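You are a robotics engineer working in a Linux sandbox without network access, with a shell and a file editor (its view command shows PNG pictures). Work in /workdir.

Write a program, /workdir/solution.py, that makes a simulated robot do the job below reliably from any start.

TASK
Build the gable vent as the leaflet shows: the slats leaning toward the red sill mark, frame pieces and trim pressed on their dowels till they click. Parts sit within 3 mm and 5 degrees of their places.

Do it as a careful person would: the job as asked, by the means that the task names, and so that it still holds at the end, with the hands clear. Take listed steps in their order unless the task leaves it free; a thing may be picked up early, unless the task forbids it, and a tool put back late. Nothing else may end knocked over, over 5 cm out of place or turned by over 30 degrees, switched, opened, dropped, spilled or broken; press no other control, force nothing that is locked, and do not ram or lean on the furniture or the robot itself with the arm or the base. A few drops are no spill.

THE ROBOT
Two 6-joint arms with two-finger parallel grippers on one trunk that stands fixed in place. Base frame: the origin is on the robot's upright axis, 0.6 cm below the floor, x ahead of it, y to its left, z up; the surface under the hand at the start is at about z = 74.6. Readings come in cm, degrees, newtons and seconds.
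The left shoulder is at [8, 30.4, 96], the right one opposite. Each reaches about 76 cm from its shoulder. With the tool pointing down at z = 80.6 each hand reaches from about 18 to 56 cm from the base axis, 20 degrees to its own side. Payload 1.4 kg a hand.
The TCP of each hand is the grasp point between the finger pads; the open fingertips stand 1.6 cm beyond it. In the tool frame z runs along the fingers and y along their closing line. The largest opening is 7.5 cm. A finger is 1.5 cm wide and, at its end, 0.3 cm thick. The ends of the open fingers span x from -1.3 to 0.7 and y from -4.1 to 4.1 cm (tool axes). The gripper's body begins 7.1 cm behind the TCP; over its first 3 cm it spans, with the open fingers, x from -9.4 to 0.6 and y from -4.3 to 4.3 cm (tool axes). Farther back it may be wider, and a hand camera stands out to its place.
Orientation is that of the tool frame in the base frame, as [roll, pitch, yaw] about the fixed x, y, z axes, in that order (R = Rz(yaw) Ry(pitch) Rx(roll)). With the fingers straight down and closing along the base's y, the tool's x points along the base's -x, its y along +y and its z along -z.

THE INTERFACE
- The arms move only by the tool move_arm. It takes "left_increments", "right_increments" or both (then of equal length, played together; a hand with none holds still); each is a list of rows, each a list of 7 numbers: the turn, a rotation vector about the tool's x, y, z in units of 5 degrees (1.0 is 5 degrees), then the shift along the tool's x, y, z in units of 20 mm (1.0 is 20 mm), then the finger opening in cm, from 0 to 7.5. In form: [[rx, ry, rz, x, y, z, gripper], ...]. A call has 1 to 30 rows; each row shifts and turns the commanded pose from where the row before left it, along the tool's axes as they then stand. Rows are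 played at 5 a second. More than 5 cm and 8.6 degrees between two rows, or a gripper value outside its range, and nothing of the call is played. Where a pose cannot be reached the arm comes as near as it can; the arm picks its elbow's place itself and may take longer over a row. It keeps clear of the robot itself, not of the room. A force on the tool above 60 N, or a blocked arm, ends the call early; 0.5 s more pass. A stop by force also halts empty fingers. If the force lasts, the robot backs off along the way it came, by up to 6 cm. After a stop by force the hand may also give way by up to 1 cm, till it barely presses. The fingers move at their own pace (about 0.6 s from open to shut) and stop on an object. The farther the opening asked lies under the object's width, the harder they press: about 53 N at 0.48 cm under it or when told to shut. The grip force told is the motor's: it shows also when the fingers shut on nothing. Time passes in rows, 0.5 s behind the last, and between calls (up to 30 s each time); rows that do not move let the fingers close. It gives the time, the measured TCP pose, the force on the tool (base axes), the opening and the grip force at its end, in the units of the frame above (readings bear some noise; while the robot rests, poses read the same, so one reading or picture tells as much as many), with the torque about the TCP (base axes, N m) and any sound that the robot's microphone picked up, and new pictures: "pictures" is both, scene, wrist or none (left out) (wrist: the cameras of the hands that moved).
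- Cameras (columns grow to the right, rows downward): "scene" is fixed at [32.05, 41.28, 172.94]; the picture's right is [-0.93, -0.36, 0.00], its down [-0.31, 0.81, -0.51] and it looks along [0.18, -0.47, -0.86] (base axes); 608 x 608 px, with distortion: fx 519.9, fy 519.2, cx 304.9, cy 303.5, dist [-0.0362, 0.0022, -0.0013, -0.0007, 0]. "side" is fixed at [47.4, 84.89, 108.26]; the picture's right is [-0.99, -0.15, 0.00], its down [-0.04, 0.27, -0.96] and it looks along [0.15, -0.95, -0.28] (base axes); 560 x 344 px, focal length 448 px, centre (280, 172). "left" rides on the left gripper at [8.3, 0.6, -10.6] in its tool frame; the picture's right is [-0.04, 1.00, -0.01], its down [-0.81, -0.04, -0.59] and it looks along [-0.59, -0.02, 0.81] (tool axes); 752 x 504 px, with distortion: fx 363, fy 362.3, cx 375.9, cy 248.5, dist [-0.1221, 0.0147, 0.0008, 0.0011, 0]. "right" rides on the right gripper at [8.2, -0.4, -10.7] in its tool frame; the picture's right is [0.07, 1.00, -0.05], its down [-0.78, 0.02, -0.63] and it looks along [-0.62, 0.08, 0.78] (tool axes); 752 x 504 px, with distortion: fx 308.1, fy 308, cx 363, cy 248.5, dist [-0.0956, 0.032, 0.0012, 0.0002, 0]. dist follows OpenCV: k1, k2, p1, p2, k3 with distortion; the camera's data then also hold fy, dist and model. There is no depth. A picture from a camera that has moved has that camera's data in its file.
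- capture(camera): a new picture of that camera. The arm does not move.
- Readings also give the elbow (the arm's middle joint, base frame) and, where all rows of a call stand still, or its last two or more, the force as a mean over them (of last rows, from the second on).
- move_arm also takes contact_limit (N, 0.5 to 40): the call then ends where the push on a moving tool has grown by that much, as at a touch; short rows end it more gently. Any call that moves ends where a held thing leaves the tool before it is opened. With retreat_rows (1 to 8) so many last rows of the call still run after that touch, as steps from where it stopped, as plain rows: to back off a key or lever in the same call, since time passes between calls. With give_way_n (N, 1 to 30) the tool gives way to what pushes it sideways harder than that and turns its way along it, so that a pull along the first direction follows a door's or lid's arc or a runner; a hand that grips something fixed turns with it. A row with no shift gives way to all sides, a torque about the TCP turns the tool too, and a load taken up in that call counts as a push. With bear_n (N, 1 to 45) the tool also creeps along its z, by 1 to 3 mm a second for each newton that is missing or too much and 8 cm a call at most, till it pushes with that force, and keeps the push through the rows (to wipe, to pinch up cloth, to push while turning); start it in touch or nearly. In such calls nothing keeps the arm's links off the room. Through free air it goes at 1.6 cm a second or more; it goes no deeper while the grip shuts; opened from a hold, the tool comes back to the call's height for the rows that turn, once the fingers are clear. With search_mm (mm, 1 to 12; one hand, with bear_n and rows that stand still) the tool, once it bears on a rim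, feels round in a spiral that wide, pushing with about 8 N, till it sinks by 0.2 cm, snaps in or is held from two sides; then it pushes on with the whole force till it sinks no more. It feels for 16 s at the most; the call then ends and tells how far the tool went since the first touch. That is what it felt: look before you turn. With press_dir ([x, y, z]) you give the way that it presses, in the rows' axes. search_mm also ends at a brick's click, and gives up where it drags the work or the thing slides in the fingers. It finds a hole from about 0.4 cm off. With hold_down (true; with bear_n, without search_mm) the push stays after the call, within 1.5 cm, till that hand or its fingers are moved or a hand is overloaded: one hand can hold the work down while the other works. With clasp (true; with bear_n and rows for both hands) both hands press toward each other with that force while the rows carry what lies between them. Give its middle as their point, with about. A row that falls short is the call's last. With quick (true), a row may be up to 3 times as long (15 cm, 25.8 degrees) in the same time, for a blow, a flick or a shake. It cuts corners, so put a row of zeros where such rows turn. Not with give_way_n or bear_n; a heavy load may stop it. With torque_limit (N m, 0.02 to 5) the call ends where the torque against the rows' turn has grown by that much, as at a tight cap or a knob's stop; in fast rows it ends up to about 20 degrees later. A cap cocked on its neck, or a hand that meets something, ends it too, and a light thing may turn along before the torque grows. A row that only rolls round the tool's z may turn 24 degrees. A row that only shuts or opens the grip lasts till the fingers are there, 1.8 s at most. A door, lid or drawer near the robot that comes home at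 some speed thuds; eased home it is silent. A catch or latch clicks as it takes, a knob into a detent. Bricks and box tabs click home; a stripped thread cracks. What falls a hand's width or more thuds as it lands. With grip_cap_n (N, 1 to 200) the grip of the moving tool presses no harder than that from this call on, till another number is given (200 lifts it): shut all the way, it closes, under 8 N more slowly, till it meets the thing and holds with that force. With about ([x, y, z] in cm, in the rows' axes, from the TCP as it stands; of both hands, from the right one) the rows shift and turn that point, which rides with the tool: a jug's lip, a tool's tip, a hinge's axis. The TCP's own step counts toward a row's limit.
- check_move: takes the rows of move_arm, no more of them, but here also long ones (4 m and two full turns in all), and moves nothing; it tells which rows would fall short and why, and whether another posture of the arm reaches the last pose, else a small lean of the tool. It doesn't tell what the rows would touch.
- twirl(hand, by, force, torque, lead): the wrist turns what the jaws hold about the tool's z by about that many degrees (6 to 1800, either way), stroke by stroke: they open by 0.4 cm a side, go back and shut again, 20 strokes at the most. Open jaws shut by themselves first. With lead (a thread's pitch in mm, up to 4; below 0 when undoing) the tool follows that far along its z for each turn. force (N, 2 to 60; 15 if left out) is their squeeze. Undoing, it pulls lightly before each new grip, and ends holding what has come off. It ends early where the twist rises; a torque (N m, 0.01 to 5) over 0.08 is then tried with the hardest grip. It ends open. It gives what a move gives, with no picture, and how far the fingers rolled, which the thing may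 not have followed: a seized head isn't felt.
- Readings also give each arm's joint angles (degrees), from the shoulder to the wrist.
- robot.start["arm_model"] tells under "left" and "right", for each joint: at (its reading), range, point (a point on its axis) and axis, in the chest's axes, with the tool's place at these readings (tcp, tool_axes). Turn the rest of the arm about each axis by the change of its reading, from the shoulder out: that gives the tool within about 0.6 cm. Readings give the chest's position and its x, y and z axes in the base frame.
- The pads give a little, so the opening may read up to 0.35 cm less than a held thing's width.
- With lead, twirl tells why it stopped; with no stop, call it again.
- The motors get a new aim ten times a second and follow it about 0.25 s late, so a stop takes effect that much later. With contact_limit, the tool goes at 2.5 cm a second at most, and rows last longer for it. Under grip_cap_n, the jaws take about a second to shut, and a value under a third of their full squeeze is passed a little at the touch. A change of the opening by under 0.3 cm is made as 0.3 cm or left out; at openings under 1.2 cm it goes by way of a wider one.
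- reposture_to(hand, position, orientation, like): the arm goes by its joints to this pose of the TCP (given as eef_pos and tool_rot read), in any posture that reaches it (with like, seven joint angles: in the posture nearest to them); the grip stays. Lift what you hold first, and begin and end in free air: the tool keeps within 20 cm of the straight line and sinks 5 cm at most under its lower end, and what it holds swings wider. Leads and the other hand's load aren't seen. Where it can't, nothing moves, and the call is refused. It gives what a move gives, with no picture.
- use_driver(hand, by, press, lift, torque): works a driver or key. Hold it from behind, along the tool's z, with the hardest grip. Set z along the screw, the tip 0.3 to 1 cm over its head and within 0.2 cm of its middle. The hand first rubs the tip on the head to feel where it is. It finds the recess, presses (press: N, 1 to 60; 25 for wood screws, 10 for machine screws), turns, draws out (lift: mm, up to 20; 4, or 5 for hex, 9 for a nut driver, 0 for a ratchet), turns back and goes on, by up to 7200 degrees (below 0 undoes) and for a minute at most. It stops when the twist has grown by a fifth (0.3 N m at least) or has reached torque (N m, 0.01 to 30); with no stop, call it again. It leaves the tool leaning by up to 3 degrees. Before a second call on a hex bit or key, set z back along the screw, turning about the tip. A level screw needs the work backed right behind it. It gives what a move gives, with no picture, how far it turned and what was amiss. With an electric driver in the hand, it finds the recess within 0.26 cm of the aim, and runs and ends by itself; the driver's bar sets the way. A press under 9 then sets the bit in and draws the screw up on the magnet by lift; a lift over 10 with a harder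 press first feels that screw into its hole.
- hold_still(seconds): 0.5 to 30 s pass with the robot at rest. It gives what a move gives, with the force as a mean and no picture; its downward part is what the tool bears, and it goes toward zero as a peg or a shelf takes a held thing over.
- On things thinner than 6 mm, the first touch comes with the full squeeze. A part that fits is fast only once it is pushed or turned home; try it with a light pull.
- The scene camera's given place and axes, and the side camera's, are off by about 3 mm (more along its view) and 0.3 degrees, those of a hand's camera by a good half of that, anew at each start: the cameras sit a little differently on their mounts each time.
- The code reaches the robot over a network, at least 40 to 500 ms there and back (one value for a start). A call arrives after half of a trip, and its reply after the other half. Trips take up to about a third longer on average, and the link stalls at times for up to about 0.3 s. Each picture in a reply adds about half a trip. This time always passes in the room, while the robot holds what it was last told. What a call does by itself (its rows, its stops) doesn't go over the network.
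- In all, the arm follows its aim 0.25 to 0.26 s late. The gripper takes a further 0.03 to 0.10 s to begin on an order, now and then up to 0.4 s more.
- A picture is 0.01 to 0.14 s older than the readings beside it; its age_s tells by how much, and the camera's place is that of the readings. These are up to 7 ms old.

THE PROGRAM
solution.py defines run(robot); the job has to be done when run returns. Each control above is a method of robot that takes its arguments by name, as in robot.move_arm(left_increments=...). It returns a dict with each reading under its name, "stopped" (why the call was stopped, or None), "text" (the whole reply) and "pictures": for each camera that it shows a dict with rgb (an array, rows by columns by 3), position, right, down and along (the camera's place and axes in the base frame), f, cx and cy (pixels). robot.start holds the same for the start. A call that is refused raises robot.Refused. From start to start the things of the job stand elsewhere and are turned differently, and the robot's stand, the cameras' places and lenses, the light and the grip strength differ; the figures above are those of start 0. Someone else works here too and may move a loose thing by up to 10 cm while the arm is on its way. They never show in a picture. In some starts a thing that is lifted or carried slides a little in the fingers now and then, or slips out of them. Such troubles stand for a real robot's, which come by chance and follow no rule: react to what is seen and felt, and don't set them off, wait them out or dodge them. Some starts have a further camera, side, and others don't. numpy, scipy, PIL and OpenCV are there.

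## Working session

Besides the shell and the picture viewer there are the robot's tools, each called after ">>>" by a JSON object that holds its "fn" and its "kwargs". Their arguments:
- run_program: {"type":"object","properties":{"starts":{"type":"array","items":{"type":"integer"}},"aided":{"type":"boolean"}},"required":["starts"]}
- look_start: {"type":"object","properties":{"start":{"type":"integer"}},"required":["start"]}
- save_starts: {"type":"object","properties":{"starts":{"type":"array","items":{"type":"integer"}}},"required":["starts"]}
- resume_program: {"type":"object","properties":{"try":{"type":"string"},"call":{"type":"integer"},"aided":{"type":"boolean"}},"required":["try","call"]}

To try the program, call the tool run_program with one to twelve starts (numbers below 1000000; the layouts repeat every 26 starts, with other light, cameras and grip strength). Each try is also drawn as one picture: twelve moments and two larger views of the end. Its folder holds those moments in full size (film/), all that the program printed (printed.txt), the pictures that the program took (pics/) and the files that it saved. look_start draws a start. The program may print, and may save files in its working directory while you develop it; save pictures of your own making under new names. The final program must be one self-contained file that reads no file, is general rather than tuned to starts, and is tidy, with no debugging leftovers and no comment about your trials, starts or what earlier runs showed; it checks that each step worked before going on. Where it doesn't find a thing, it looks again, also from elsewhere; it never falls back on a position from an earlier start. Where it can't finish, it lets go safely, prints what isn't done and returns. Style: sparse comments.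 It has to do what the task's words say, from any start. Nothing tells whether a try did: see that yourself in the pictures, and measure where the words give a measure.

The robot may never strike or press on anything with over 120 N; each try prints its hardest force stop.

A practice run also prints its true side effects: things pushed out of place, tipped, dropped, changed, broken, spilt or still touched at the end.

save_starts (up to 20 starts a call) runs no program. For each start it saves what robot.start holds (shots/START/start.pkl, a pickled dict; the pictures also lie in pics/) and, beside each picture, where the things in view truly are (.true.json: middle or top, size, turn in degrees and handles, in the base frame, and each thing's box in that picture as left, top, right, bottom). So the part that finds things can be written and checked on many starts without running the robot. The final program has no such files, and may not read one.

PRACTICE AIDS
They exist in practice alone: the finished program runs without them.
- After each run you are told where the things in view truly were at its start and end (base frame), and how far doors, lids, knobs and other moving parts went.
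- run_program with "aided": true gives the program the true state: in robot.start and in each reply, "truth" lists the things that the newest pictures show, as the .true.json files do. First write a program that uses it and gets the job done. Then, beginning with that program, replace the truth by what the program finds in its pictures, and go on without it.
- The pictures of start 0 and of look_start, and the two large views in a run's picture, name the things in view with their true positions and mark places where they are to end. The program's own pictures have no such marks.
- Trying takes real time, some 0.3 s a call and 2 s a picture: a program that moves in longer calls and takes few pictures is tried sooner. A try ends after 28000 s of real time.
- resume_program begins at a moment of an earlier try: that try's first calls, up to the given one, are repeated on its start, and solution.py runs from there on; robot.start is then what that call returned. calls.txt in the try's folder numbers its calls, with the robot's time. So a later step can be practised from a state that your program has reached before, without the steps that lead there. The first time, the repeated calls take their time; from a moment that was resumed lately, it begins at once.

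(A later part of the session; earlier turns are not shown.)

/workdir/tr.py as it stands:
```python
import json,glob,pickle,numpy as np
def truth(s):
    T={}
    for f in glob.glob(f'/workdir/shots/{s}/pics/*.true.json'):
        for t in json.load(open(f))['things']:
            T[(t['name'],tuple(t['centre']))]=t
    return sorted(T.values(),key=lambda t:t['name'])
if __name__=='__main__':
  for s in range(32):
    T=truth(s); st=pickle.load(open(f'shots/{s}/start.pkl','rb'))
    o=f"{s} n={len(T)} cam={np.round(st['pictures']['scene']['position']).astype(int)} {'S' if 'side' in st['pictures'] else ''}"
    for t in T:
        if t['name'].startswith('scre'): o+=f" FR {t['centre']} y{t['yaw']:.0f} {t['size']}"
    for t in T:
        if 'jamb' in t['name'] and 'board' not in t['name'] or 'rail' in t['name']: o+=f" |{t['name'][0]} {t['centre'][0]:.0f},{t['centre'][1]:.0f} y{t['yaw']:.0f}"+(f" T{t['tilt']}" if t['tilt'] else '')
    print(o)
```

```bash
cd /workdir && cat src/f_finding.py; cat t2.py
```

```text
# ---------------------------------------------------------------- finding what has no place yet

WORK_AREA = np.array([(15, -75), (85, 75)])
BEARINGS = 24
HALF_TURNS = np.array([np.eye(4), *(turn(axis, 180) for axis in "zxy")])


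class Clues:
    """A picture's straight edges, and coarse maps of where an edge has a material on one side."""

    def __init__(self, view):
        self.view, self.maps = view, {}
        colour = view.smooth @ OPPONENT.T
        colour = np.dstack([np.sqrt(colour[..., 0]) * 16, 128 + colour[..., 1:] * 400 / view.light[..., None]])
        finder = cv2.createLineSegmentDetector(cv2.LSD_REFINE_STD, 0.6)
        found = [finder.detect(layer)[0] for layer in cv2.split(np.clip(colour, 0, 255).astype(np.uint8))]
        ends = np.vstack([np.zeros((0, 2, 2)), *(f.reshape(-1, 2, 2) for f in found if f is not None)])
        self.ends = ends[(norm(ends[:, 1] - ends[:, 0]) > 22) & view.free(ends.mean(1))]
        a = np.radians(np.arange(BEARINGS) * 360 / BEARINGS)
        self.ways, self.edges = np.c_[np.cos(a), np.sin(a)].astype(np.float32), []
        gx, gy = (cv2.resize(g, None, fx=0.5, fy=0.5, interpolation=cv2.INTER_AREA) for g in view.slopes)
        xx, xy, yy = ((u * v).sum(-1) for u, v in ((gx, gx), (gx, gy), (gy, gy)))
        for c, s in self.ways[:BEARINGS // 2]:
            across = abs(c * c * xx + 2 * c * s * xy + s * s * yy)
            clear = np.maximum(np.sqrt(across) - 2.5 * np.sqrt(abs(xx + yy - across)) - 1.2 * view.grain, 0)
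            self.edges.append(clear / (clear + 0.01 * view.light[::2, ::2]))

    def map(self, material):
        if material not in self.maps:
            like, layers = likeness(material, self.view.smooth).astype(np.float32), []
            for way, edges in zip(self.ways, 2 * self.edges):
                beside = cv2.warpAffine(like, np.c_[2 * np.eye(2), 0.5 + 2.5 * way], edges.shape[::-1],
                                        flags=cv2.WARP_INVERSE_MAP | cv2.INTER_LINEAR)
                layer = cv2.dilate(np.uint8(255 * edges * beside), np.ones((3, 3)))
                layers.append(cv2.blur(layer, (3, 3)))
            self.maps[material] = np.array(layers)
        return self.maps[material]

    def support(self, material, uv, inward):
        cells = np.clip(uv, 0, self.view.size - 1).astype(int) // 2
        bearing = np.rint(heading(inward) * BEARINGS / 360).astype(int) % BEARINGS
        return self.map(material)[bearing, cells[..., 1], cells[..., 0]] / 255

    def rays(self, material, things):
        """Rays to both ends of the edges that no known thing explains; seen from above, the material is on their right."""
        view, ends = self.view, np.vstack([self.ends, self.ends[:, ::-1]])
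        explained = np.zeros_like(view.blocked)
        for thing in things:
            for uv in view.project(outline(view, thing, [t for t in things if t is not thing], 2)[0]):
                cv2.circle(explained, np.rint(uv).astype(int).tolist(), 3, 1, -1)
        run = ends[:, 1] - ends[:, 0]
        spots = ends[:, :1] + np.linspace(0.1, 0.9, 9)[:, None] * run[:, None]
        like = view.likeness(material, spots + 2.5 * unit(run[:, None, ::-1] * (-1, 1))).mean(1)
        return view.rays(ends[(like > 0.5) & (lookup(explained, spots).mean(1) < 0.6)])


def at_height(view, rays, height):
    return view.eye + rays * ((height - view.eye[2]) / np.minimum(rays[..., 2], -0.05))[..., None]


def along_edges(ends, length, step):
    """Poses with y along each edge, at every place where a longer edge of this length could have its middle."""
    run, middle = ends[:, 1] - ends[:, 0], ends.mean(1)
    inside = ((middle[:, :2] > WORK_AREA[0]) & (middle[:, :2] < WORK_AREA[1])).all(1)
    shifts = np.arange(-30, 31) * step
    i, k = np.nonzero((inside & (norm(run) > length / 4))[:, None] & (abs(shifts) < (length - norm(run)[:, None]) / 2 + step))
    poses, y = shift(middle[i] + unit(run[i]) * shifts[k, None]), unit(run[i])
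    x = unit(np.cross(y, Z))
    poses[:, :3, :3] = np.stack([x, y, np.cross(x, y)], -1)
    return poses


class Finder:
    def __init__(self, world, views):
        self.world, self.views, self.clues = world, views, [Clues(view) for view in views]

    def level_guesses(self, material, half, heights, attitudes, things):
        poses = []
        for clues in self.clues:
            rays = clues.rays(material, things)
            for attitude, height in itertools.product(attitudes, heights):
                w, l, h = abs(attitude[:3, :3] @ half)
                edges = along_edges(at_height(clues.view, rays, self.world.table + height + 2 * h), 2 * l, 0.6)
                poses.append(edges @ shift((w, 0, -h)) @ attitude)
        return np.concatenate(poses)

    def slanted_guesses(self, material, half, things):
        heights = self.world.table + grid(*[np.arange(0, 12, 0.4)] * 2)
        lines, merits = [], []
        for clues in self.clues:
            ends = at_height(clues.view, clues.rays(material, things)[:, None], heights)
            run, merit, seen = ends[:, :, 1] - ends[:, :, 0], 0, 0.5
            for other in (c for c in self.clues if c is not clues):
                uv = other.view.project(ends[:, :, :1] + np.linspace(0.1, 0.9, 5)[:, None] * run[:, :, None])
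                side, free = (uv[:, :, -1:] - uv[:, :, :1])[..., ::-1] * (-1, 1), other.view.free(uv)
                merit = merit + np.maximum(*((other.support(material, uv, k * side) * free).mean(-1) for k in (-1, 1)))
                seen = seen + free.mean(-1)
            merit = merit / seen * np.sqrt(norm(run)) * (norm(run) < 2 * half[1] + 0.5) * (abs(unit(run)[..., 2]) < 0.75)
            best = np.argsort(-merit, 1)[:, :3]
            lines += list(np.take_along_axis(ends, best[..., None, None], 1).reshape(-1, 2, 3))
            merits += list(np.take_along_axis(merit, best, 1).ravel())
        edges = along_edges(np.reshape(lines, (-1, 2, 3))[np.argsort(merits)[-150:]], 2 * half[1], 0.8)
        rolls = turn("y", np.arange(0, 360, 15))[:, None] @ shift(half * [(1, 0, -1), (-1, 0, -1)])
        poses = (edges[:, None] @ rolls.reshape(-1, 4, 4)).reshape(-1, 4, 4)
        return poses[poses[:, 2, 3] - abs(poses[:, 2, :3]) @ half > self.world.table - 0.5]

    def rank(self, material, half, poses, things):
        """Orders poses of a box by how well the pictures bear it out."""
        core = apply(poses, grid((-0.6, 0.6), (-0.85, -0.3, 0.3, 0.85), [0]) * half)
        like, seen = 0, 0.3
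        for view in self.views:
            uv = view.project(core)
            like, seen = like + (view.likeness(material, uv) * view.free(uv)).mean(1), seen + view.free(uv).mean(1)
        like = like / seen
        for thing in things:
            like = like * (box_distance(apply(inv(thing.pose), core), thing.shape.boxes[:1]).min(1) > -0.1)
        index = np.argsort(-like)[:8000]
        index = index[like[index] > 0.2]
        poses, met, total = poses[index], 0, 60
        for clues, k, (s, t) in itertools.product(self.clues, range(3), grid((-1, 1), (-1, 1))):
            view, (along, u, v) = clues.view, np.roll(np.eye(3), -k, 0) * [[1], [s], [t]]
            count = int(half[k] / 1.2) + 1
            spots = (u + v + (np.arange(count)[:, None] * 2 + 1 - count) / count * along) * half
            uv = view.project(apply(poses, np.vstack([spots, (u + v - along) * half, (u + v + along) * half, 0 * Z])))
            run = uv[:, -2] - uv[:, -3]
            inward = run[:, ::-1] * (-1, 1)
            inward *= np.sign((inward * (uv[:, -1] - uv[:, 0])).sum(1, keepdims=True))
            eye = apply(inv(poses), view.eye[None])[:, 0] - spots[0]
            weight = view.free(uv[:, :-3]) * ((np.maximum(eye @ u, eye @ v) > 0) * np.minimum(norm(run), 300) ** 0.7 / count)[:, None]
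            met, total = met + (weight * clues.support(material, uv[:, :-3], inward[:, None])).sum(1), total + weight.sum(1)
        return poses[np.argsort(-met / total * np.sqrt(like[index]))]

    def guesses(self, kind, slanted):
        """Distinct likely poses, the best first."""
        world, shape = self.world, self.world.shapes[kind]
        material, half, top, things = shape.material, shape.half, 0, [b.at(b.pose) for b in world.known()]
        if kind == "frame":
            material, half, top = "screen", np.array([*WINDOW, 0.01]) * world.size, shape.half[2]
        if kind in ("frame", "board"):
            poses = self.level_guesses(material, half, [2 * top], turn("z", (0, 90)), things)
        elif slanted:
            poses = self.slanted_guesses(material, half, things)
        else:
            poses = self.level_guesses(material, half, (0, 2 * BOARD[2] * world.size), turn("y", (0, 90)), things)
        poses = self.rank(material, half, poses, things) @ shift(-top * Z)
        while len(poses):
            yield poses[0]
            off = abs(apply(inv(poses[0]) @ poses, CORNERS * half)) - half
            poses = poses[abs(off).max((1, 2)) > 0.9]

    def judge(self, kind, pose, root, **options):
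        """Fits a guess; gives the evidence for it, its grade from 0 to 1, and the thing."""
        others = [b.at(b.pose) for b in self.world.known()]
        fit = Fit(self.views, [Thing(kind, self.world.shapes[kind], pose)], others, root, **options)
        thing = Thing(kind, self.world.shapes[kind], fit.pose)
        grade = fit.quality
        for material, points, enough in thing.shape.patches:
            points = apply(thing.pose, points * self.world.size)
            like = np.concatenate([v.likeness(material, v.project(points))[v.sees(points, others)] for v in self.views])
            grade *= min((like.sum() + enough) / (len(like) + 1.5) / enough, 1)
        inner = apply(thing.pose, np.vstack([thing.shape.hull, thing.shape.hull * (0.3, 1, 0.3)]))
        grade *= ramp(self.world.clearance(inner[None], 0, others).min(), -0.75, -0.25)
        return (grade - 0.3) * fit.count, grade, thing

    def best_way_round(self, kinds, thing):
        options = []
        for kind in kinds:
            turns = HALF_TURNS[:2] if kind in ("frame", "board") else HALF_TURNS[::len(SHAPES[kind].flips)]
            for pose in thing.pose @ turns:
                evidence, grade, turned = self.judge(kind, pose, spread(0.7, 0.12), draws=200, spacing=4)
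                options.append((evidence + 0.06 * abs(evidence) * pose[2, 2], grade, turned))
        return max(options, key=lambda o: o[0])[1:]

    def find(self, kinds, least=0.45):
        """Gives places to the missing bodies of these kinds, which share one outline."""
        flat = kinds[0] in ("frame", "board")
        root = spread((0.05, 0.05, 1.5), (0.4, 0.4, 0.02)) if flat else spread((2, 2, 1.5), (0.3, 0.3, 0.25))
        for slanted, needed in ((False, least),) if flat else ((False, 0.58), (True, least)):
            while missing := [b for b in self.world.bodies if b.kind in kinds and b.local is None]:
                options = []
                for odd in {False, slanted}:
                    for pose in itertools.islice(self.guesses(missing[0].kind, odd), 4 + len(missing)):
                        options.append(self.judge(missing[0].kind, pose, root, draws=600, spacing=9))
                options = sorted(options, key=lambda o: -o[1] * np.sqrt(max(o[0], 0)))[:2]
                options = [self.best_way_round({b.kind for b in missing}, thing) for _, _, thing in options]
                grade, thing = max(options, key=lambda o: o[0], default=(0, None))
                if grade < needed:
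                    break
                body = next(b for b in missing if b.kind == thing.kind)
                body.put(thing.pose, 1, 0.7 if len(self.views) == 1 else 0.15)
                body.grade = grade
                if flat:
                    self.world.lay_flat(body)

    def find_all(self, least=0.45):
        for kinds in (["frame"], ["board"], ["left jamb", "right jamb"], ["long trim"], ["slat"], ["rail"], ["short trim"]):
            self.find(kinds, least)


from dv import *
import tr,sys
ims=[]
def world_of(s):
    D=pickle.load(open(f'runs/009_start{s}/data.pkl','rb'));st=pickle.load(open(f'shots/{s}/start.pkl','rb'));w=World(st);V=[]
    k0=max(k for k,d in enumerate(D) if d[0]=='scene')
    for cam,p,r,T in D[k0:]:
        for side,a in w.arms.items(): a.q=inverse(side,read_pose(r,side));a.visit(a.q)
        if cam!='side': V.append(w.view(cam,p))
    return w,V
if __name__=='__main__':
  for s in map(int,sys.argv[1:]):
    w,V=world_of(s);v=V[0];t=time.time()
    F=Finder(w,[v]);F.find(['frame'],.1);F.find(['board'],.1)
    T=from_truth(tr.truth(s))[0];o=''
    for b in w.bodies[:3]:
        if b.local is None: o+=f' {b.kind} NONE';continue
        d=min((apart(b.pose,x.pose) for x in T if x.kind==b.kind),default=(0,0));o+=f' | {b.grade:.2f} {d[0]:.1f}cm {d[1]:.0f}d'
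    print(s,len(V),o,f'{time.time()-t:.1f}s');ims.append(draw(v,[b.at(b.pose) for b in w.known()]))
  mont(ims,'v/m.png',4,.75)
```

```bash
cd /workdir && cat src/g_plan.py
```

```text
# ---------------------------------------------------------------- planning

NO = 40.0  # a cost from here on means that it can't be done
RANDOM = np.random.default_rng(0)
# A grasp's figures: which way round, place along the part, tilt, depth, gap beside the part, skew in yaw and in roll.
WAY, ALONG, TILT, DEPTH, GAP, YAW, ROLL = range(7)
FINGER_BALLS = [(0, 1.1, 0.65), (0, 0, 0.7), (-1.3, 0, 0.7), (-0.2, -1.5, 0.9), (-1.5, -1.5, 0.9), (-2.8, -1.5, 0.9),
                (-0.6, -3.3, 1.3), (-2.4, -3.3, 1.3), (-4.2, -3.3, 1.3), (-1.1, -5.5, 1.8), (-4.3, -5.5, 1.8),
                (-7.5, -5.5, 1.8)]
ROUGH_HAND = np.array([(x, k * (r - 0.45), z, r, k) for x, z, r in FINGER_BALLS for k in (-1, 1)]
                      + [(x, y, -7.8, 2.3, 0) for x, y in grid((-7.8, -4.4, -1), (-3.4, 0, 3.4))]
                      + [(*ball, 0) for ball in HAND_BALLS])
ROUGH_RADII = np.r_[ROUGH_HAND[:, 3], np.full(sum(len(c) for _, c in LIMBS), LIMB_RADIUS)]
SHY_RADII = ROUGH_RADII + 1.3 * (ROUGH_RADII == LIMB_RADIUS)  # the robot keeps its arms farther apart than they are thick
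LENS, GAZE = np.array([8.3, 0, -10.6]), np.array([-0.6, 0, 0.8])


def search(cheap, dear, low, high, count=3000, share=250, rounds=3, first=None, fixed=0):
    """Random search in a box. `dear` is only added for the samples that `cheap` ranks best. Best come first."""
    low, high = np.array(low, float), np.array(high, float)
    x = RANDOM.uniform(low, high, (count, len(low)))
    x = first(x) if first else x
    found, costs = x[:0], np.zeros(0)
    for k in range(rounds + 1):
        cost = cheap(x)
        best = np.argsort(cost + RANDOM.uniform(0, 6 if k == 0 else 20, len(x)))[:share]
        found, costs = np.vstack([found, x[best]]), np.r_[costs, cost[best] + dear(x[best])]
        order = np.argsort(costs)
        found, costs = found[order], costs[order]
        x = np.repeat(found[:20], share // 12, 0)
        steps = RANDOM.normal(size=x.shape) * (high - low) * 0.12 / 2 ** k * (RANDOM.random(x.shape) < 0.6)
        x[:, fixed:] = np.clip(x + steps, low, high)[:, fixed:]
    return found, costs


def shortage(value, least, weight):
    """A cost that grows as a margin shrinks, and forbids what is under the least."""
    return np.where(value > least, weight / np.maximum(value, least), NO + weight / least + 2 * (least - value) / weight)


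def strain(q):
    return shortage(slack(q), 2, 8) + (q[..., 4] / 70) ** 4


def crowding(gaps, weight=0.3):
    return (shortage(gaps, 0.06, weight) - weight / 3).sum(-1)


def rough_hand(tools, width):
    return apply(tools, ROUGH_HAND[:, :3] + np.multiply.outer(width, ROUGH_HAND[:, 4:] * Y) / 2)


def rough_arm(arm, q, width):
    return np.concatenate([rough_hand(arm.base @ forward(arm.side, q + arm.errors[0]), width), arm.limbs(q)], -2)


def ball_gap(a, b):
    square = (a * a).sum(-1)[..., None] + (b * b).sum(-1)[..., None, :] - 2 * a @ np.swapaxes(b, -1, -2)
    return (np.sqrt(np.maximum(square, 0)) - SHY_RADII[:a.shape[-2], None] - SHY_RADII[:b.shape[-2]]).min((-1, -2))


class Handle:
    """A bar to be gripped across its x from the side of its z; `pose` places it in its part."""

    def __init__(self, pose, half, weight=1.0):
        self.pose, self.half, self.weight = pose, half, weight

    @classmethod
    def facing(cls, part, direction):
        pose = max(turn("y", (0, 90, 180, 270)), key=lambda T: T[:3, 2] @ direction)
        return cls(pose, abs(pose[:3, :3].T @ part.shape.half), part.shape.half.prod() / 30)

    def bounds(self, skew):
        high = np.array([1, self.half[1] - 1.2, 68, min(2 * self.half[2] - 0.1, 3.4), 1.3, 42 * skew, 30 * skew])
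        low = -high
        low[[DEPTH, GAP]] = 0.35, 0.3
        return low, high

    def tools(self, x, skew=1):
        return (self.pose @ shift(x[:, [ALONG]] * Y + (self.half[2] - x[:, [DEPTH]]) * Z) @ turn("z", skew * x[:, YAW])
                @ turn("y", skew * x[:, ROLL]) @ turn("x", x[:, TILT]) @ turn("z", np.where(x[:, WAY] > 0, 90, -90))
                @ DOWN @ shift(-TIP * Z))

    def opening(self, x):
        yaw, roll = np.radians(abs(x[:, [YAW, ROLL]])).T
        return 2 * (self.half[0] / np.cos(yaw) + (0.8 + x[:, DEPTH]) * np.tan(yaw) + x[:, DEPTH] * np.sin(roll) + x[:, GAP])

    def insecurity(self, x):
        bite = x[:, DEPTH] - self.half[0] * np.radians(abs(x[:, ROLL]))
        skew = abs(x[:, YAW]) / 9 + abs(x[:, ROLL]) / 5 * max(self.half[0], 1)
        from_lens = box_distance(apply(inv(self.pose) @ self.tools(x), LENS[None])[:, 0], np.array([[0 * Z, self.half]]))
        return (shortage(bite, 0.3, 1.5) * (1 + self.weight * (x[:, ALONG] / 4) ** 2) + skew + (x[:, TILT] / 60) ** 2
                + (5 / np.maximum(from_lens - 1.5, 0.5)) ** 2 + NO * (self.opening(x) > WIDEST))


def mostly_straight(x):
    x[:, [YAW, ROLL]] *= RANDOM.random((len(x), 2)) < 0.45
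    return x


def varied(x, costs, count):
    """The best grasp of each sort."""
    sorts = np.c_[x[:, WAY] > 0, np.rint(x[:, ALONG] / 1.2), np.rint(x[:, TILT] / 18)]
    index = np.sort(np.unique(sorts, axis=0, return_index=True)[1])
    return index[costs[index] < NO][:count]


class Grasp:
    def __init__(self, arm, handle, x, cost):
        self.arm, self.cost, self.width, self.up = arm, cost, 2 * handle.half[0], handle.pose[:3, 2]
        self.tool, self.squared = handle.tools(x[None])[0], handle.tools(x[None], 0)[0]
        self.opening, self.depth = min(handle.opening(x[None])[0], WIDEST), x[DEPTH] / np.cos(np.radians(x[TILT]))


class Planner:
    def __init__(self, world):
        self.world = world

    def picks(self, arm, part, handle, more_cheap=lambda x: 0, more_dear=lambda x: 0, skew=1):
        pose, things = part.pose, self.world.known()

        def cheap(x):
            tools = pose @ handle.tools(x)
            reach = np.maximum(*(strain(arm.solve_roughly(tools @ shift(-back * Z))) for back in (0, 5)))
            return handle.insecurity(x) + reach + more_cheap(x)

        def dear(x):
            return crowding(self.world.hand_clearance(pose @ handle.tools(x), handle.opening(x), things)) + more_dear(x)

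        return search(cheap, dear, *handle.bounds(skew), count=6000, first=mostly_straight)

    def seatings(self, arm, part, seat, grips):
        """For grips in the part's axes: the cost of reaching the seat the better way round, and the part's pose there."""
        poses = self.world.seat_pose(seat) @ part.shape.flips[:2]
        tools = poses[:, None] @ grips
        cost = np.maximum(*(strain(arm.solve_roughly(shift(up * poses[0, :3, 2]) @ tools)) for up in (-1.5, 7)))
        pad = apply(grips, [[0, 0, 0.6]])[:, 0]
        tilt = np.degrees(np.arccos(np.clip(-grips[:, 2, 2], -1, 1)))
        awkward = (tilt / 35) ** 2 + (pad[:, 1] / part.shape.half[1] * 4) ** 2 + NO * (abs(grips[:, 0, 1]) < 0.98)
        return cost.min(0) + awkward + 2 * (1 + grips[:, 2, :3] @ GAZE), cost.argmin(0)

    def room_at_seat(self, part, seat, grips, flips):
        """The cost of the hand's room at the seat, and how far above it a slat is better let go."""
        heights = np.array((0, 0.7, 1.4) if part.kind == "slat" else (0,))
        tools = [self.world.seat_pose(seat) @ shift(up * Z) @ part.shape.flips[flips] @ grips for up in heights]
        width, things = 2 * part.shape.half[0] + 0.7, self.world.known(part)
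        cost = np.array([crowding(self.world.hand_clearance(t, width, things)) for t in tools]) + heights[:, None]
        return cost.min(0), heights[cost.argmin(0)]

    def seating_cost(self, arm, part, seat, handle):
        def cheap(x):
            return self.seatings(arm, part, seat, handle.tools(x, 0))[0]

        def dear(x):
            grips = handle.tools(x, 0)
            return self.room_at_seat(part, seat, grips, self.seatings(arm, part, seat, grips)[1])[0]
        return cheap, dear

    def first_grasp(self, part, seat):
        """The best way to take a part up, be it carried straight to its seat or handed over."""
        handle, options = Handle.facing(part, part.pose[2, :3]), []
        arms = [a for a in self.world.arms.values() if norm((part.middle - shoulder(a.side))[:2]) < 66 + part.shape.half[1]]
        for arm in arms if handle.pose[2, 2] > 0.9 else ():
            x, costs = self.picks(arm, part, handle, *self.seating_cost(arm, part, seat, handle))
            options.append(Grasp(arm, handle, x[0], costs[0]))
        for arm in arms if min([o.cost for o in options], default=NO) > 13 else ():
            x, costs = self.picks(arm, part, handle)
            index = varied(x, costs, 50)
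            if len(index):
                k, _, taking = self.handover(arm, part, seat, handle.tools(x[index], 0), 2 * handle.half[0], costs[index])
                options.append(Grasp(arm, handle, x[index[k]], min(taking.cost + 2, costs[index[k]] / 4 + 0.7 * NO)))
        return min(options, key=lambda o: o.cost, default=None)

    def handover(self, giver, part, seat, grips, width, grip_costs):
        """Which of the giver's grips, the part's pose between the hands, and the other hand's grasp."""
        world, taker, handle = self.world, self.world.other(giver), Handle.facing(part, Z)
        reach, room = self.seating_cost(taker, part, seat, handle)
        low, high = handle.bounds(0)
        low[GAP] = high[GAP] = 1.0
        x, costs = search(lambda x: handle.insecurity(x) + np.minimum(reach(x), 15), room, low, high, share=500, rounds=0)
        index = varied(x, np.minimum(costs, NO - 1), 70)
        x, costs, takes = x[index], costs[index], handle.tools(x[index])
        hands = rough_hand(takes, handle.opening(x))
        pairs = np.array([shortage(ball_gap(hand, hands), 0.9, 4) for hand in rough_hand(grips, width)])
        pairs += np.add.outer(grip_costs, costs)
        first, second = np.unravel_index(np.argsort(pairs, axis=None)[:120], pairs.shape)
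        wrists = [apply(T, [[-4.4, 0, -22]])[:, 0] for T in (grips[first], takes[second])]
        left = unit(wrists[0] - wrists[1]) * SIDE[giver.side]
        ahead = unit(np.cross(left, wrists[0] + wrists[1]))
        level = shift(0 * left)
        level[:, :3, :3] = np.stack([ahead, left, np.cross(ahead, left)], 1)

        def unpack(y):
            k = y[:, 0].astype(int)
            poses = shift(y[:, 1:4]) @ turn("z", y[:, 4]) @ turn("x", y[:, 5]) @ turn("y", y[:, 6]) @ level[k]
            return k, poses, giver.solve_roughly(poses @ grips[first[k]]), taker.solve_roughly(poses @ takes[second[k]])

        def cheap(y):
            k, poses, giving, taking = unpack(y)
            backed = [arm.solve_roughly(poses @ grip @ shift(-6 * Z))
                      for arm, grip in ((giver, grips[first[k]]), (taker, takes[second[k]]))]
            return (pairs[first[k], second[k]] + sum(map(strain, (giving, taking, *backed))) + (y[:, 3] - world.table) / 15)

        def dear(y):
            _, poses, giving, taking = unpack(y)
            arms, things = [rough_arm(giver, giving, width), rough_arm(taker, taking, 5)], world.known(part)
            gaps = [world.clearance(balls, ROUGH_RADII + 1.5, things) for balls in arms]
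            gaps.append(world.clearance(apply(poses, part.shape.hull), 1.5, things))
            return sum(crowding(g.min(1, keepdims=True), 1) for g in gaps) + shortage(ball_gap(*arms), 0.8, 1)

        y, cost = search(cheap, dear, (0, 26, -16, world.table + 8, -45, -45, -100),
                         (len(first) - 1e-6, 52, 16, world.table + 28, 45, 45, 25), count=8000, share=150, fixed=1)
        (k,), (pose,) = unpack(y[:1])[:2]
        return first[k], pose, Grasp(taker, handle, x[second[k]], cost[0])

    def pressing(self, point, newtons):
        """The arm and the pose of its shut fingers that bear on a point with the least twist in the wrist."""
        world, options = self.world, []

        def unpack(x):
            tools = turn("x", x[:, 0]) @ turn("y", x[:, 1]) @ turn("z", x[:, 2]) @ DOWN
            tips = apply(tools, FINGERTIPS)
            weights = np.exp((tips[..., 2].min(1, keepdims=True) - tips[..., 2]) / 0.03)
            return shift(point - np.einsum("nk,nkj->nj", weights / weights.sum(1, keepdims=True), tips)) @ tools

        for arm in world.arms.values():
            def cheap(x):
                q = arm.solve_roughly(unpack(x))
                give = arm.give(q + arm.errors[0], -newtons * Z, apply(inv(arm.base), point))
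                return (strain(q) + strain(arm.solve_roughly(shift(4 * Z) @ unpack(x))) + abs(q[:, 5]) / 200
                        + ((give / (9, 9, 9, 1.5, 1.5, 1.5)) ** 2).sum(1))

            def dear(x):
                return crowding(world.hand_clearance(shift(0.5 * Z) @ unpack(x), 0, world.known()))

            x, costs = search(cheap, dear, (-28, -28, -180), (28, 28, 180), count=6000, share=100, rounds=4)
            options.append((costs[0], arm, unpack(x[:1])[0]))
        return min(options, key=lambda o: o[0])

    def side_room(self, part, poses):
        """How far a level part's outline stays from everything else."""
        points = np.vstack([apply(b.pose, b.shape.hull) for b in self.world.known(part) if b.parent is None])
        points = points[np.unique(np.rint(points[:, :2] / 0.8), axis=0, return_index=True)[1]]
        out = abs(apply(inv(poses), points)[..., :2]) - part.shape.half[:2]
        return out.max(-1).min(-1, initial=4)

    def spot_cost(self, poses, steps):
        """How hard it is to reach the seats with the frame at these poses."""
        world, total = self.world, 0
        x = np.zeros((18, 7))
        x[:, [WAY, TILT, DEPTH]] = grid((-1, 1), range(-48, 49, 12), [1])
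        for seats in steps:
            for seat in (seats[0], seats[-1]):
                parts = [p for p in world.known() if p.kind == seat.kind]
                grips = seat.local(world.size) @ Handle(np.eye(4), world.shapes[seat.kind].half).tools(x)
                costs = []
                for arm in world.arms.values():
                    far_side = sum(p.middle[1] * SIDE[arm.side] for p in parts) < 0
                    costs.append((strain(arm.solve_roughly(poses[:, None] @ grips)) + (x[:, TILT] / 35) ** 2).min(1) + 3 * far_side)
                total = total + np.min(costs, 0) * len(seats) / 4
        return total

    def spots(self, steps):
        world = self.world

        def unpack(x):
            return shift(np.c_[x[:, :2], np.full(len(x), world.table + world.frame.shape.half[2])]) @ turn("z", x[:, 2])

        def cheap(x):
            poses = unpack(x)
            on_table = world.inland(apply(poses, world.frame.shape.dowels)).min(1)
            return shortage(self.side_room(world.frame, poses), 0.5, 3) + shortage(on_table, 1.5, 3) + abs(x[:, 0] - 42) / 10

        x, costs = search(cheap, lambda x: self.spot_cost(unpack(x), steps), (34, -22, -270), (62, 22, 90), 12000, 400, 2)
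        return unpack(x), costs

    def frame_move(self, steps):
        """A grasp on the frame and its way to a better spot, if there is one."""
        world, frame = self.world, self.world.frame
        spots, costs = self.spots(steps)
        now = self.spot_cost(frame.pose[None], steps)[0] + 3
        sorts = np.rint(np.c_[spots[:, :2, 3] / 2, heading(spots[:, :2, 0]) / 8])
        index = np.sort(np.unique(sorts, axis=0, return_index=True)[1])
        index = index[costs[index] < now - 2.5][:200]
        spots, costs, options = spots[index], costs[index], []
        for k, arm in itertools.product(range(1, 5), world.arms.values()) if len(index) else ():
            (centre, half), crosswise = frame.shape.boxes[k], k % 2 == 0
            handle = Handle(shift(centre) @ turn("z", 90 * crosswise), half[[1, 0, 2]] if crosswise else half, 3)
            x, grasp_costs = self.picks(arm, frame, handle, skew=0)
            for i in varied(x, grasp_costs, 25):
                grasp = Grasp(arm, handle, x[i], grasp_costs[i])
                total = costs + grasp.cost / 2 + strain(arm.solve_roughly(spots @ grasp.tool))
                options += [(total[j], grasp, spots[j]) for j in np.argsort(total)[:12] if total[j] - costs[j] < NO]
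        for _, grasp, spot in sorted(options, key=lambda o: o[0])[:300]:
            way = self.frame_way(grasp, spot)
            if way is not None:
                return grasp, way
        return None, None

    def frame_way(self, grasp, spot):
        frame, share = self.world.frame, np.linspace(0, 1, 16)
        short = wrap(heading(spot[:2, 0]) - heading(frame.pose[:2, 0]))
        for angle, power in itertools.product((short, short - 360 * np.sign(short)), (1, 0.4, 2.5)):
            places = frame.middle + share[:, None] * (spot[:3, 3] - frame.middle)
            way = shift(places) @ turn("z", heading(frame.pose[:2, 0]) + angle * share ** power)
            if slack(grasp.arm.solve_roughly(way @ grasp.tool)).min() < 2:
                continue
            room = self.side_room(frame, way)
            hand = self.world.hand_clearance(way @ grasp.tool, grasp.opening, self.world.known(frame))
            if room.min() > min(room[0] - 0.2, room[-1] - 0.2, 1.5) and hand[:, 1:].min() > 0.8:
                return way
        return None

    def path_gaps(self, arm, q, width):
        """Along postures: the least gap to the surroundings, and to the other arm."""
        world, other = self.world, self.world.other(arm)
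        things = [body for body in world.known() if body is not arm.held and (not arm.held or body.parent is not arm.held)]
        balls, others = rough_arm(arm, q, width), rough_arm(other, other.q, other.width)
        gaps, between_arms = world.clearance(balls, ROUGH_RADII, things).min(1), ball_gap(balls, others)
        if arm.held:
            poses = arm.tool(q) @ arm.held.local
            gaps = np.minimum(gaps, world.clearance(apply(poses, arm.held.shape.hull), 0, things).min(1))
            load = box_distance(apply(inv(poses), others), arm.held.shape.boxes) - ROUGH_RADII
            between_arms = np.minimum(between_arms, load.min(1))
        return gaps, between_arms

    def route(self, arm, goal, width):
        """Postures to pass on the way to a goal, and whether that way is safe."""
        ends = np.array([arm.q, goal])
        tools = arm.tool(ends)
        end_gaps = np.minimum(*self.path_gaps(arm, ends, width))

        def danger(stops):
            q = np.vstack([joint_steps(arm.side, a, b, 2.0, 7.0) for a, b in zip([arm.q, *stops], stops)])
            from_ends = norm(rough_hand(arm.tool(q), 0)[:, None] - rough_hand(tools, 0)).max(-1)
            wanted = np.minimum((end_gaps - 0.3 + 0.12 * from_ends).min(1), 2.5)
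            return (wanted - np.minimum(*self.path_gaps(arm, q, width))).max()

        count = 400
        steps = RANDOM.uniform((-6, -5, -1), (4, 5, 14), (count, 2, 3)) * RANDOM.choice((0, 0.5, 1), (count, 2, 1))
        vias = arm.solve(shift(steps) @ tools @ shift(-norm(steps)[..., None] * RANDOM.random((count, 2, 1)) * Z))
        high = (arm.q + goal) / 2 + RANDOM.uniform((-15, -40, -15, -25, -20, -20), (15, 0, 15, 15, 20, 20), (count, 6))
        ways = [[a, *([m] if k % 2 else []), b, goal] for k, ((a, b), m) in enumerate(zip(vias, high))]
        ways = [way for way in ways if slack(np.array(way)).min() > min(1, slack(ends).min() - 0.5)]
        ways.sort(key=lambda way: norm(np.diff([arm.q, *way], axis=0) * (1, 1, 1, 0.5, 0.5, 0.3)).sum())
        best = np.inf, [goal]
        for way in [[goal]] + ways[::4]:
            best = min(best, (danger(way), way), key=lambda pair: pair[0])
            if best[0] <= 0:
                break
        return best[1], best[0] < 0.3

    def viewpoint(self, arm, points, normals, others, seen=0):
        """A posture from which the hand's camera best adds to what is `seen` of points with these normals."""
        world, lens, middle = self.world, arm.lens, points.mean(0)
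        lens.pose, things = np.eye(4), world.known(arm.held)
        upward = np.degrees(np.arctan(0.2 * lens.size[1] / lens.focal[1]))

        def unpack(x):
            eyes = shift(middle) @ turn("z", x[:, 0]) @ turn("y", 90 + x[:, 1]) @ shift(-x[:, [2]] * Z)
            cameras = eyes @ turn("z", x[:, 3]) @ turn("x", x[:, 4] - upward) @ turn("y", x[:, 5])
            return cameras, arm.solve_roughly(cameras @ inv(arm.camera.local))

        def sharpness(cameras, hidden=False):
            rays = cameras[:, None, :3, 3] - points
            gain = lens.free(lens.project(apply(inv(cameras), points)), 15) * 25 / np.maximum(norm(rays), 17)
            gain = gain * np.maximum((unit(rays) * normals).sum(-1), 0) ** 2
            if hidden:
                offsets = others - points[:, None]
                along = np.clip(np.einsum("pbk,npk->npb", offsets, unit(rays)), 0, norm(rays)[..., None])
                gain = gain * ((offsets ** 2).sum(-1) - along ** 2 > ROUGH_RADII ** 2).all(-1)
            return np.maximum(gain, seen)

        def blindness(gain):
            return 30 * (1 - np.sqrt(gain).mean(1))

        def cheap(x):
            cameras, q = unpack(x)
            cost = strain(q) + 30 + abs(q - arm.q).max(1) / 120
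            cost[cost < 45] += blindness(sharpness(cameras[cost < 45])) - 30
            return cost

        def dear(x):
            cameras, q = unpack(x)
            balls = rough_arm(arm, q, WIDEST)
            return (blindness(sharpness(cameras, True)) - blindness(sharpness(cameras)) + shortage(ball_gap(balls, others), 4, 8)
                    + crowding(world.clearance(balls, ROUGH_RADII + 2.5, things).min(1, keepdims=True))
                    + shortage((balls[..., 2] - ROUGH_RADII).min(1) - world.table - 8, 0.1, 0.3))

        x, costs = search(cheap, dear, (-180, 15, 15, -180, -12, -25), (180, 90, 48, 180, 12, 25), count=9000, share=100)
        cameras, q = unpack(x[:1])
        return (q[0], sharpness(cameras, True)[0]) if costs[0] < NO else (None, seen)


def joint_steps(side, a, b, cm, degrees):
    """Postures from a to b, so close that the tool moves no more than this between two."""
    count = 1
    while True:
        q = np.linspace(a, b, count + 1)
        poses = forward(side, q)
        far, turned = apart(poses[:-1], poses[1:])
        excess = max(far.max() / cm, turned.max() / degrees, abs(b - a).max() / count / degrees / 1.3)
        if excess <= 1:
            return q[1:]
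        count = int(count * excess) + 1
```

```bash
cd /workdir && cat src/h_motion.py src/j_job.py
```

```text
# ---------------------------------------------------------------- moving and looking


class Mishap(Exception):
    """A step didn't go as planned."""


class Rig:
    def __init__(self, robot):
        self.robot, self.world = robot, World(robot.start)
        self.planner, self.arms = Planner(self.world), self.world.arms
        self.reply, self.sounds = robot.start, ""

    def take(self, reply):
        self.reply = reply
        self.sounds += str(reply.get("heard", ""))
        for side, arm in self.arms.items():
            arm.q, arm.width = inverse(side, read_pose(reply, side)), reply[side + "_width"]
            arm.visit(arm.q)

    def play(self, arm, aims, rest=1, **options):
        """Sends the arm's aim through these postures, one row each unless a step is too long for that."""
        aims = [arm.aim, *aims]
        aims = np.vstack([arm.aim, *(joint_steps(arm.side, a, b, 4.8, 8.4) for a, b in zip(aims, aims[1:])),
                          *[aims[-1]] * rest])
        poses = forward(arm.side, aims)
        steps = between(np.eye(4), inv(poses[:-1]) @ poses[1:]) / (5, 5, 5, 2, 2, 2)
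        rows = np.c_[steps.round(7), np.full(len(steps), arm.opening)].tolist()
        for k in range(0, len(rows), 30):
            self.take(self.robot.move_arm(**{arm.side + "_increments": rows[k:k + 30]}, **options))
            arm.aim = aims[:k + 31][-1]
            trouble = self.reply["stopped"] or next((v for k, v in self.reply.items() if "out of reach" in k), None)
            if trouble:
                arm.aim, arm.goal, arm.droop = arm.q, arm.q, np.zeros(6)
                raise Mishap(f"the {arm.side} arm was stopped: {trouble}")

    def follow(self, arm, path):
        """Moves through free air, and learns from where the joints come to rest."""
        arm.unsettle(False)
        self.play(arm, arm.lead(np.array(path), arm.q))
        arm.droop = np.clip(arm.droop + 0.6 * np.clip(path[-1] - arm.q, -2, 2), -4, 4)

    def push(self, arm, tools, forces, point):
        """Goes through poses while exerting these forces at a point, which is given in tool axes."""
        path = arm.solve(np.array(tools))
        gives = [arm.give(q, force, apply(forward(arm.side, q), point)) for q, force in zip(path + arm.errors[0], forces)]
        arm.unsettle(True)
        self.play(arm, arm.lead(path, arm.goal) + gives)

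    def travel(self, arm, goal):
        width = arm.width if arm.held else max(arm.width, arm.opening)
        stops, safe = self.planner.route(arm, goal, width)
        other = self.world.other(arm)
        if not safe and not other.held and abs(other.q - other.rest).max() > 5:
            self.go_through(other, self.planner.route(other, other.rest, other.width)[0])
            stops, safe = self.planner.route(arm, goal, width)
        if not safe:
            raise Mishap(f"no free way for the {arm.side} arm")
        self.go_through(arm, stops)

    def go_through(self, arm, stops):
        path = []
        for a, b in zip([arm.q, *stops], stops):
            if abs(b - a).max() > 0.3 or b is stops[-1]:
                near = b + (a - b) * min(0.5, 2.5 / (abs(b - a).max() + 1e-9))
                path += [*joint_steps(arm.side, a, near, 3.2, 7), (near + b) / 2, b]
        self.follow(arm, path)

    def glide(self, arm, tool, cm=1.0):
        path = arm.solve(line(arm.pose, tool, cm, 4))
        if slack(path).min() < min(-1, slack(arm.q) - 1):
            raise Mishap(f"out of the {arm.side} arm's reach")
        self.follow(arm, path)

    def settle(self, arm, tool, tolerance, points=((0, 0, TIP),), loose=np.zeros(3), tries=6):
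        """Corrects till the points, in tool axes, are where they should be; along `loose` it matters less."""
        for left in range(tries, -1, -1):
            off = apply(arm.pose, points) - apply(tool, points)
            error = norm(off - 0.6 * np.outer(off @ loose, loose)).max()
            if error < tolerance or not left:
                return error
            self.glide(arm, tool)

    def grip(self, arm, opening):
        arm.opening = float(np.clip(opening, 0, WIDEST))
        self.play(arm, [], 2)

    def look(self, *cameras, focus=None):
        self.take(self.robot.hold_still(seconds=0.5))
        views = [self.world.view(name, self.robot.capture(camera=name)["pictures"][name]) for name in cameras]
        self.world.study(views, focus)
        return views

    def park(self, *arms):
        for arm in arms or self.arms.values():
            if abs(arm.q - arm.rest).max() > 5:
                self.travel(arm, arm.rest)

    def watch(self, arm, points, normals, seen=0):
        other = self.world.other(arm)
        q, seen = self.planner.viewpoint(arm, points, normals, rough_arm(other, other.q, other.width), seen)
        if q is not None:
            arm.opening = WIDEST
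            self.travel(arm, q)
        return seen


# ---------------------------------------------------------------- the job

CLICK = re.compile("snap|click")
# One corner goes in first and is laid against its wall, then the other end comes down: depth, tilt, shift along the part.
THREADING = [(0.1, 4, -0.25), (0.4, 4, -0.25), (0.4, 4, 0), (0.4, 4, 0.2), (0.4, 3, 0.22), (0.45, 2, 0.22), (0.5, 1, 0.22),
             (0.55, 0, 0.18)]
SLANTS = unit(np.array([(-1, 0, 1.5), (0, 1, 1.5), (0, -1, 1.5), (1, 0, 1.5)]))


def from_all_sides(points):
    return np.repeat(points, len(SLANTS), 0), np.tile(SLANTS, (len(points), 1))


class Fitting:
    """A part's way into its seat: at the height `walls` it gets between its neighbours, at `pins` onto its dowels."""

    def __init__(self, world, seat, part, flip):
        self.world, self.seat, self.part, self.flip = world, seat, part, flip
        lean = np.radians(LEAN)
        walls = {"slat": JAMB[2] / np.cos(lean) + SLAT[2] + SLAT[0] * np.tan(lean), "rail": 2 * JAMB[2],
                 "short trim": 2 * LONG_TRIM[2]}
        self.walls, self.pins = world.size * walls.get(part.kind, 0), world.size * DOWEL_HEIGHT * (part.kind != "slat")
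        self.top, self.feet = max(self.walls, self.pins), np.array([(0, -0.8, -1), (0, 0.8, -1)]) * part.shape.half
        self.up = self.pose(0)[:3, 2]

    def pose(self, height, tilt=0.0, along=0.0):
        """A tilt raises the end at -y if it is positive, the other one if not."""
        corner = np.array([0, np.sign(tilt), -1]) * self.part.shape.half
        return self.world.seat_pose(self.seat) @ twist(np.array([-tilt, 0, 0, 0, along, height]), corner) @ self.flip

    def tool(self, *place):
        return self.pose(*place) @ inv(self.part.local)

    @property
    def ends(self):
        return apply(self.part.local, self.feet)

    def offsets(self):
        return apply(inv(self.pose(0)) @ self.part.pose, self.feet) - self.feet

    def heights(self):
        return self.offsets()[:, 2]


class Job(Rig):
    def __init__(self, robot):
        super().__init__(robot)
        self.steps = leaflet()

    def met(self, part, views):
        seen = np.array([view.met[part] for view in views if part in view.met]).reshape(-1, 2)
        return seen[:, 0] @ seen[:, 1] / (seen[:, 1].sum() + 5)

    def close_on(self, part, grasp):
        """Takes hold of a part that lies free or is held out by the other hand."""
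        arm, giver = grasp.arm, part.parent if isinstance(part.parent, Arm) else None
        cameras = [arm.side] + ([giver.side] if giver else [])

        def tool(back):
            return part.pose @ grasp.tool @ shift(-back * Z)

        if not giver:
            self.park(self.world.other(arm))
        arm.opening = grasp.opening
        self.travel(arm, arm.solve(tool(grasp.depth + 3.5)))
        part.doubt(0.4, 0.08)
        self.confirm(part, *cameras)
        self.glide(arm, tool(grasp.depth + 0.7))
        self.settle(arm, tool(grasp.depth + 0.7), 0.13, loose=arm.pose[:3, 2], tries=3)
        self.glide(arm, tool(0), 0.7)
        if self.settle(arm, tool(0), 0.15, tries=2) > 0.6:
            self.glide(arm, tool(grasp.depth + 3.5))
            raise Mishap(f"the fingers didn't get round the {part.kind}")
        pose = part.pose
        self.grip(arm, 0)
        if not -0.5 < arm.width - grasp.width < 1.5:
            self.grip(arm, grasp.opening)
            self.glide(arm, tool(grasp.depth + 3.5))
            raise Mishap(f"missed the {part.kind}")
        skew = apart(grasp.tool, grasp.squared)[1]
        offset = (inv(arm.pose) @ pose @ grasp.tool)[:3, 3] * (1, 0, 1)
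        part.put(arm.pose @ shift(offset) @ inv(grasp.squared), np.array((0.7, 2, 0.7)) + skew / 4,
                 np.array((0.15, 0.1, 0.15)) + skew / 60, arm, arm.pose)
        arm.held = part
        if giver:
            giver.held = None
            self.grip(giver, giver.width + 2.5)
            self.withdraw(giver, -giver.pose[:3, 2], 6)

    def withdraw(self, arm, direction, distance):
        """Moves straight out, then bends toward the shoulder as far as the reach demands."""
        home = unit((shoulder(arm.side) - arm.pose[:3, 3]) * (1, 1, 0))
        share = np.linspace(0, 1, int(distance / 1.2) + 3)[1:, None]
        paths = [arm.solve(shift(part * distance * (share * direction + share ** 2 * bend * home)) @ arm.pose)
                 for part in (1, 0.6, 0.3) for bend in (0, 0.2, 0.5, 1)]
        self.follow(arm, next((p for p in paths if slack(p).min() > min(0, slack(arm.q) - 1)), paths[-1]))

    def lift(self, arm):
        self.withdraw(arm, Z, 7)

    def bring_frame(self):
        frame = self.world.frame
        for _ in range(4):
            grasp, way = self.planner.frame_move(self.steps)
            if grasp is None:
                return
            arm = grasp.arm
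            self.close_on(frame, grasp)
            goal = shift((self.world.table + frame.shape.half[2] - way[-1, 2, 3]) * Z) @ way[-1]
            stops = [frame.pose, *way, goal]
            self.follow(arm, arm.solve(np.vstack([line(a, b, 1.2, 4) for a, b in zip(stops, stops[1:])]) @ inv(frame.local)))
            self.grip(arm, grasp.opening)
            arm.held = None
            frame.put(goal, (0.02, 0.02, 3), (0.7, 0.7, 0.02))
            self.withdraw(arm, unit(Z - arm.pose[:3, 2]), 9)
            self.look(arm.side)

    def pass_over(self, giver, seat):
        part = giver.held
        _, pose, grasp = self.planner.handover(giver, part, seat, inv(part.local)[None], giver.width, np.zeros(1))
        if grasp.cost >= NO:
            raise Mishap(f"no way to hand the {part.kind} over")
        self.travel(giver, giver.solve(pose @ inv(part.local)))
        part.doubt((0.5, 3, 0.5), (0.2, 0.05, 0.2), giver.pose)
        self.look(giver.side, focus=part)
        self.close_on(part, grasp)
        self.park(giver)
        return grasp.arm

    def fetch(self, part, seat):
        grasp = self.planner.first_grasp(part, seat)
        if grasp is None or grasp.cost >= NO:
            raise Mishap(f"no grasp on the {part.kind}")
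        arm = grasp.arm
        self.close_on(part, grasp)
        self.lift(arm)
        for _ in range(3):
            if self.planner.seatings(arm, part, seat, inv(part.local)[None])[0][0] < 14:
                break
            arm = self.pass_over(arm, seat)
        return arm

    def mount(self, arm, seat):
        """Sets the held part onto its dowels or into its slots, and lets go."""
        world, part, helper = self.world, arm.held, self.world.other(arm)
        grip = inv(part.local)[None]
        flips = self.planner.seatings(arm, part, seat, grip)[1]
        fitting = Fitting(world, seat, part, part.shape.flips[flips[0]])
        last = self.planner.room_at_seat(part, seat, grip, flips)[1][0] + 0.2

        def check(doubt):
            part.doubt(doubt * np.array((0.5, 4, 0.5)), doubt * np.array((0.35, 0.04, 0.35)), arm.pose)
            world.frame.doubt((0, 0, 0.5 * doubt), (0.2 * doubt, 0.2 * doubt, 0))
            self.confirm(part, arm.side, helper.side)

        self.park(helper)
        self.travel(arm, arm.solve(fitting.tool(fitting.top + 2.5)))
        spots = grid((-1, 1), (-1, -0.5, 0.5, 1), (-1, 1))
        sides = unit(spots * (1, 0.2, 0) @ fitting.pose(0)[:3, :3].T + 0.8 * Z)
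        self.watch(helper, apply(fitting.pose(fitting.top), spots * part.shape.half), sides)
        check(1.3)
        for attempt in range(12):
            height = fitting.heights().max()
            if height < last + (0.4 if fitting.pins else 0.9):
                break
            outside, end = 0 < fitting.walls < height + 0.25, (-1) ** attempt
            if outside or fitting.pins:
                height, lean = (fitting.walls, (4 * end, -0.25 * end)) if outside else (fitting.pins, ())
                if attempt == 0 or outside:
                    self.glide(arm, fitting.tool(height + 0.8, *lean), 0.6)
                    self.settle(arm, fitting.tool(height + 0.45, *lean), 0.12, fitting.ends, fitting.up, 3)
                    check(0.25)
                stray = shift(RANDOM.normal(0, 0.012 * attempt, 3) * (1, 1, 0))
                self.settle(arm, stray @ fitting.tool(height + 0.2, *lean), 0.07 + 0.03 * outside, fitting.ends, fitting.up, 10)
            if outside:
                self.push(arm, [fitting.tool(height - depth, tilt * end, along * end) for depth, tilt, along in THREADING],
                          np.zeros((len(THREADING), 3)), Z)
                height -= THREADING[-1][0]
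            goal = fitting.pins + 0.6 if 0 < fitting.pins < height - 1 else last
            self.slide(arm, fitting, height, goal, (3.5 if goal == last and fitting.pins else 1.5) + attempt / 2)
            check(1)
        else:
            self.withdraw(arm, fitting.up, fitting.top + 3)
            raise Mishap(f"the {seat.name} doesn't go in")
        pose = fitting.pose(0.2 if fitting.pins else 0)
        self.grip(arm, arm.width + 0.8)
        arm.held, seat.part = None, part
        part.put(pose, (1, 0.3, 0.1), (0.03, 0.05, 0.1 + last), world.frame)
        world.frame.doubt((0, 0, 0.5), (0.2, 0.2, 0))
        self.withdraw(arm, fitting.up, 7)

    def slide(self, arm, fitting, start, end, newtons):
        """Pushes a part in along its way, and eases off where it has got to."""
        share = np.linspace(0, 1, 7 + int(start - end))[1:]
        self.push(arm, [fitting.tool(start + (end - start) * s ** 1.3) for s in share],
                  -np.outer(newtons * share ** 2.5, fitting.up), fitting.ends.mean(0))
        height = np.clip(fitting.heights().mean() + 0.1, end, fitting.top)
        self.push(arm, [fitting.tool(height)] * 2, -np.outer((newtons / 2, 0.3), fitting.up), fitting.ends.mean(0))

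    def press(self, part, place, forces):
        """Bears on a place of a part with the shut fingers, harder and harder, till it clicks."""
        cost, arm, tool = self.planner.pressing(apply(part.pose, place), forces[-1] * 0.7)
        if cost >= NO:
            raise Mishap(f"no way to press the {part.kind}")
        grip, point = inv(part.pose) @ tool, apply(inv(tool) @ part.pose, place)
        self.park(self.world.other(arm))
        arm.opening = 0
        self.travel(arm, arm.solve(shift(4 * Z) @ tool))
        self.confirm(part, arm.side)
        tool, self.sounds, newtons = part.pose @ grip, "", 0
        self.glide(arm, shift(0.7 * Z) @ tool)
        self.settle(arm, shift(0.3 * Z) @ tool, 0.12, loose=Z, tries=3)
        for force in forces:
            self.push(arm, [tool] * 3, -np.outer(np.linspace(newtons, force, 3), Z), point)
            newtons = force
            if CLICK.search(self.sounds):
                break
        self.push(arm, [tool] * 7, -np.outer(np.linspace(newtons, 0, 7), Z), point)
        self.lift(arm)
        return bool(CLICK.search(self.sounds))

    def confirm(self, part, *cameras):
        if self.met(part, self.look(*cameras, focus=part)) < 0.4:
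            raise Mishap(f"the {part.kind} isn't where it should be")
```

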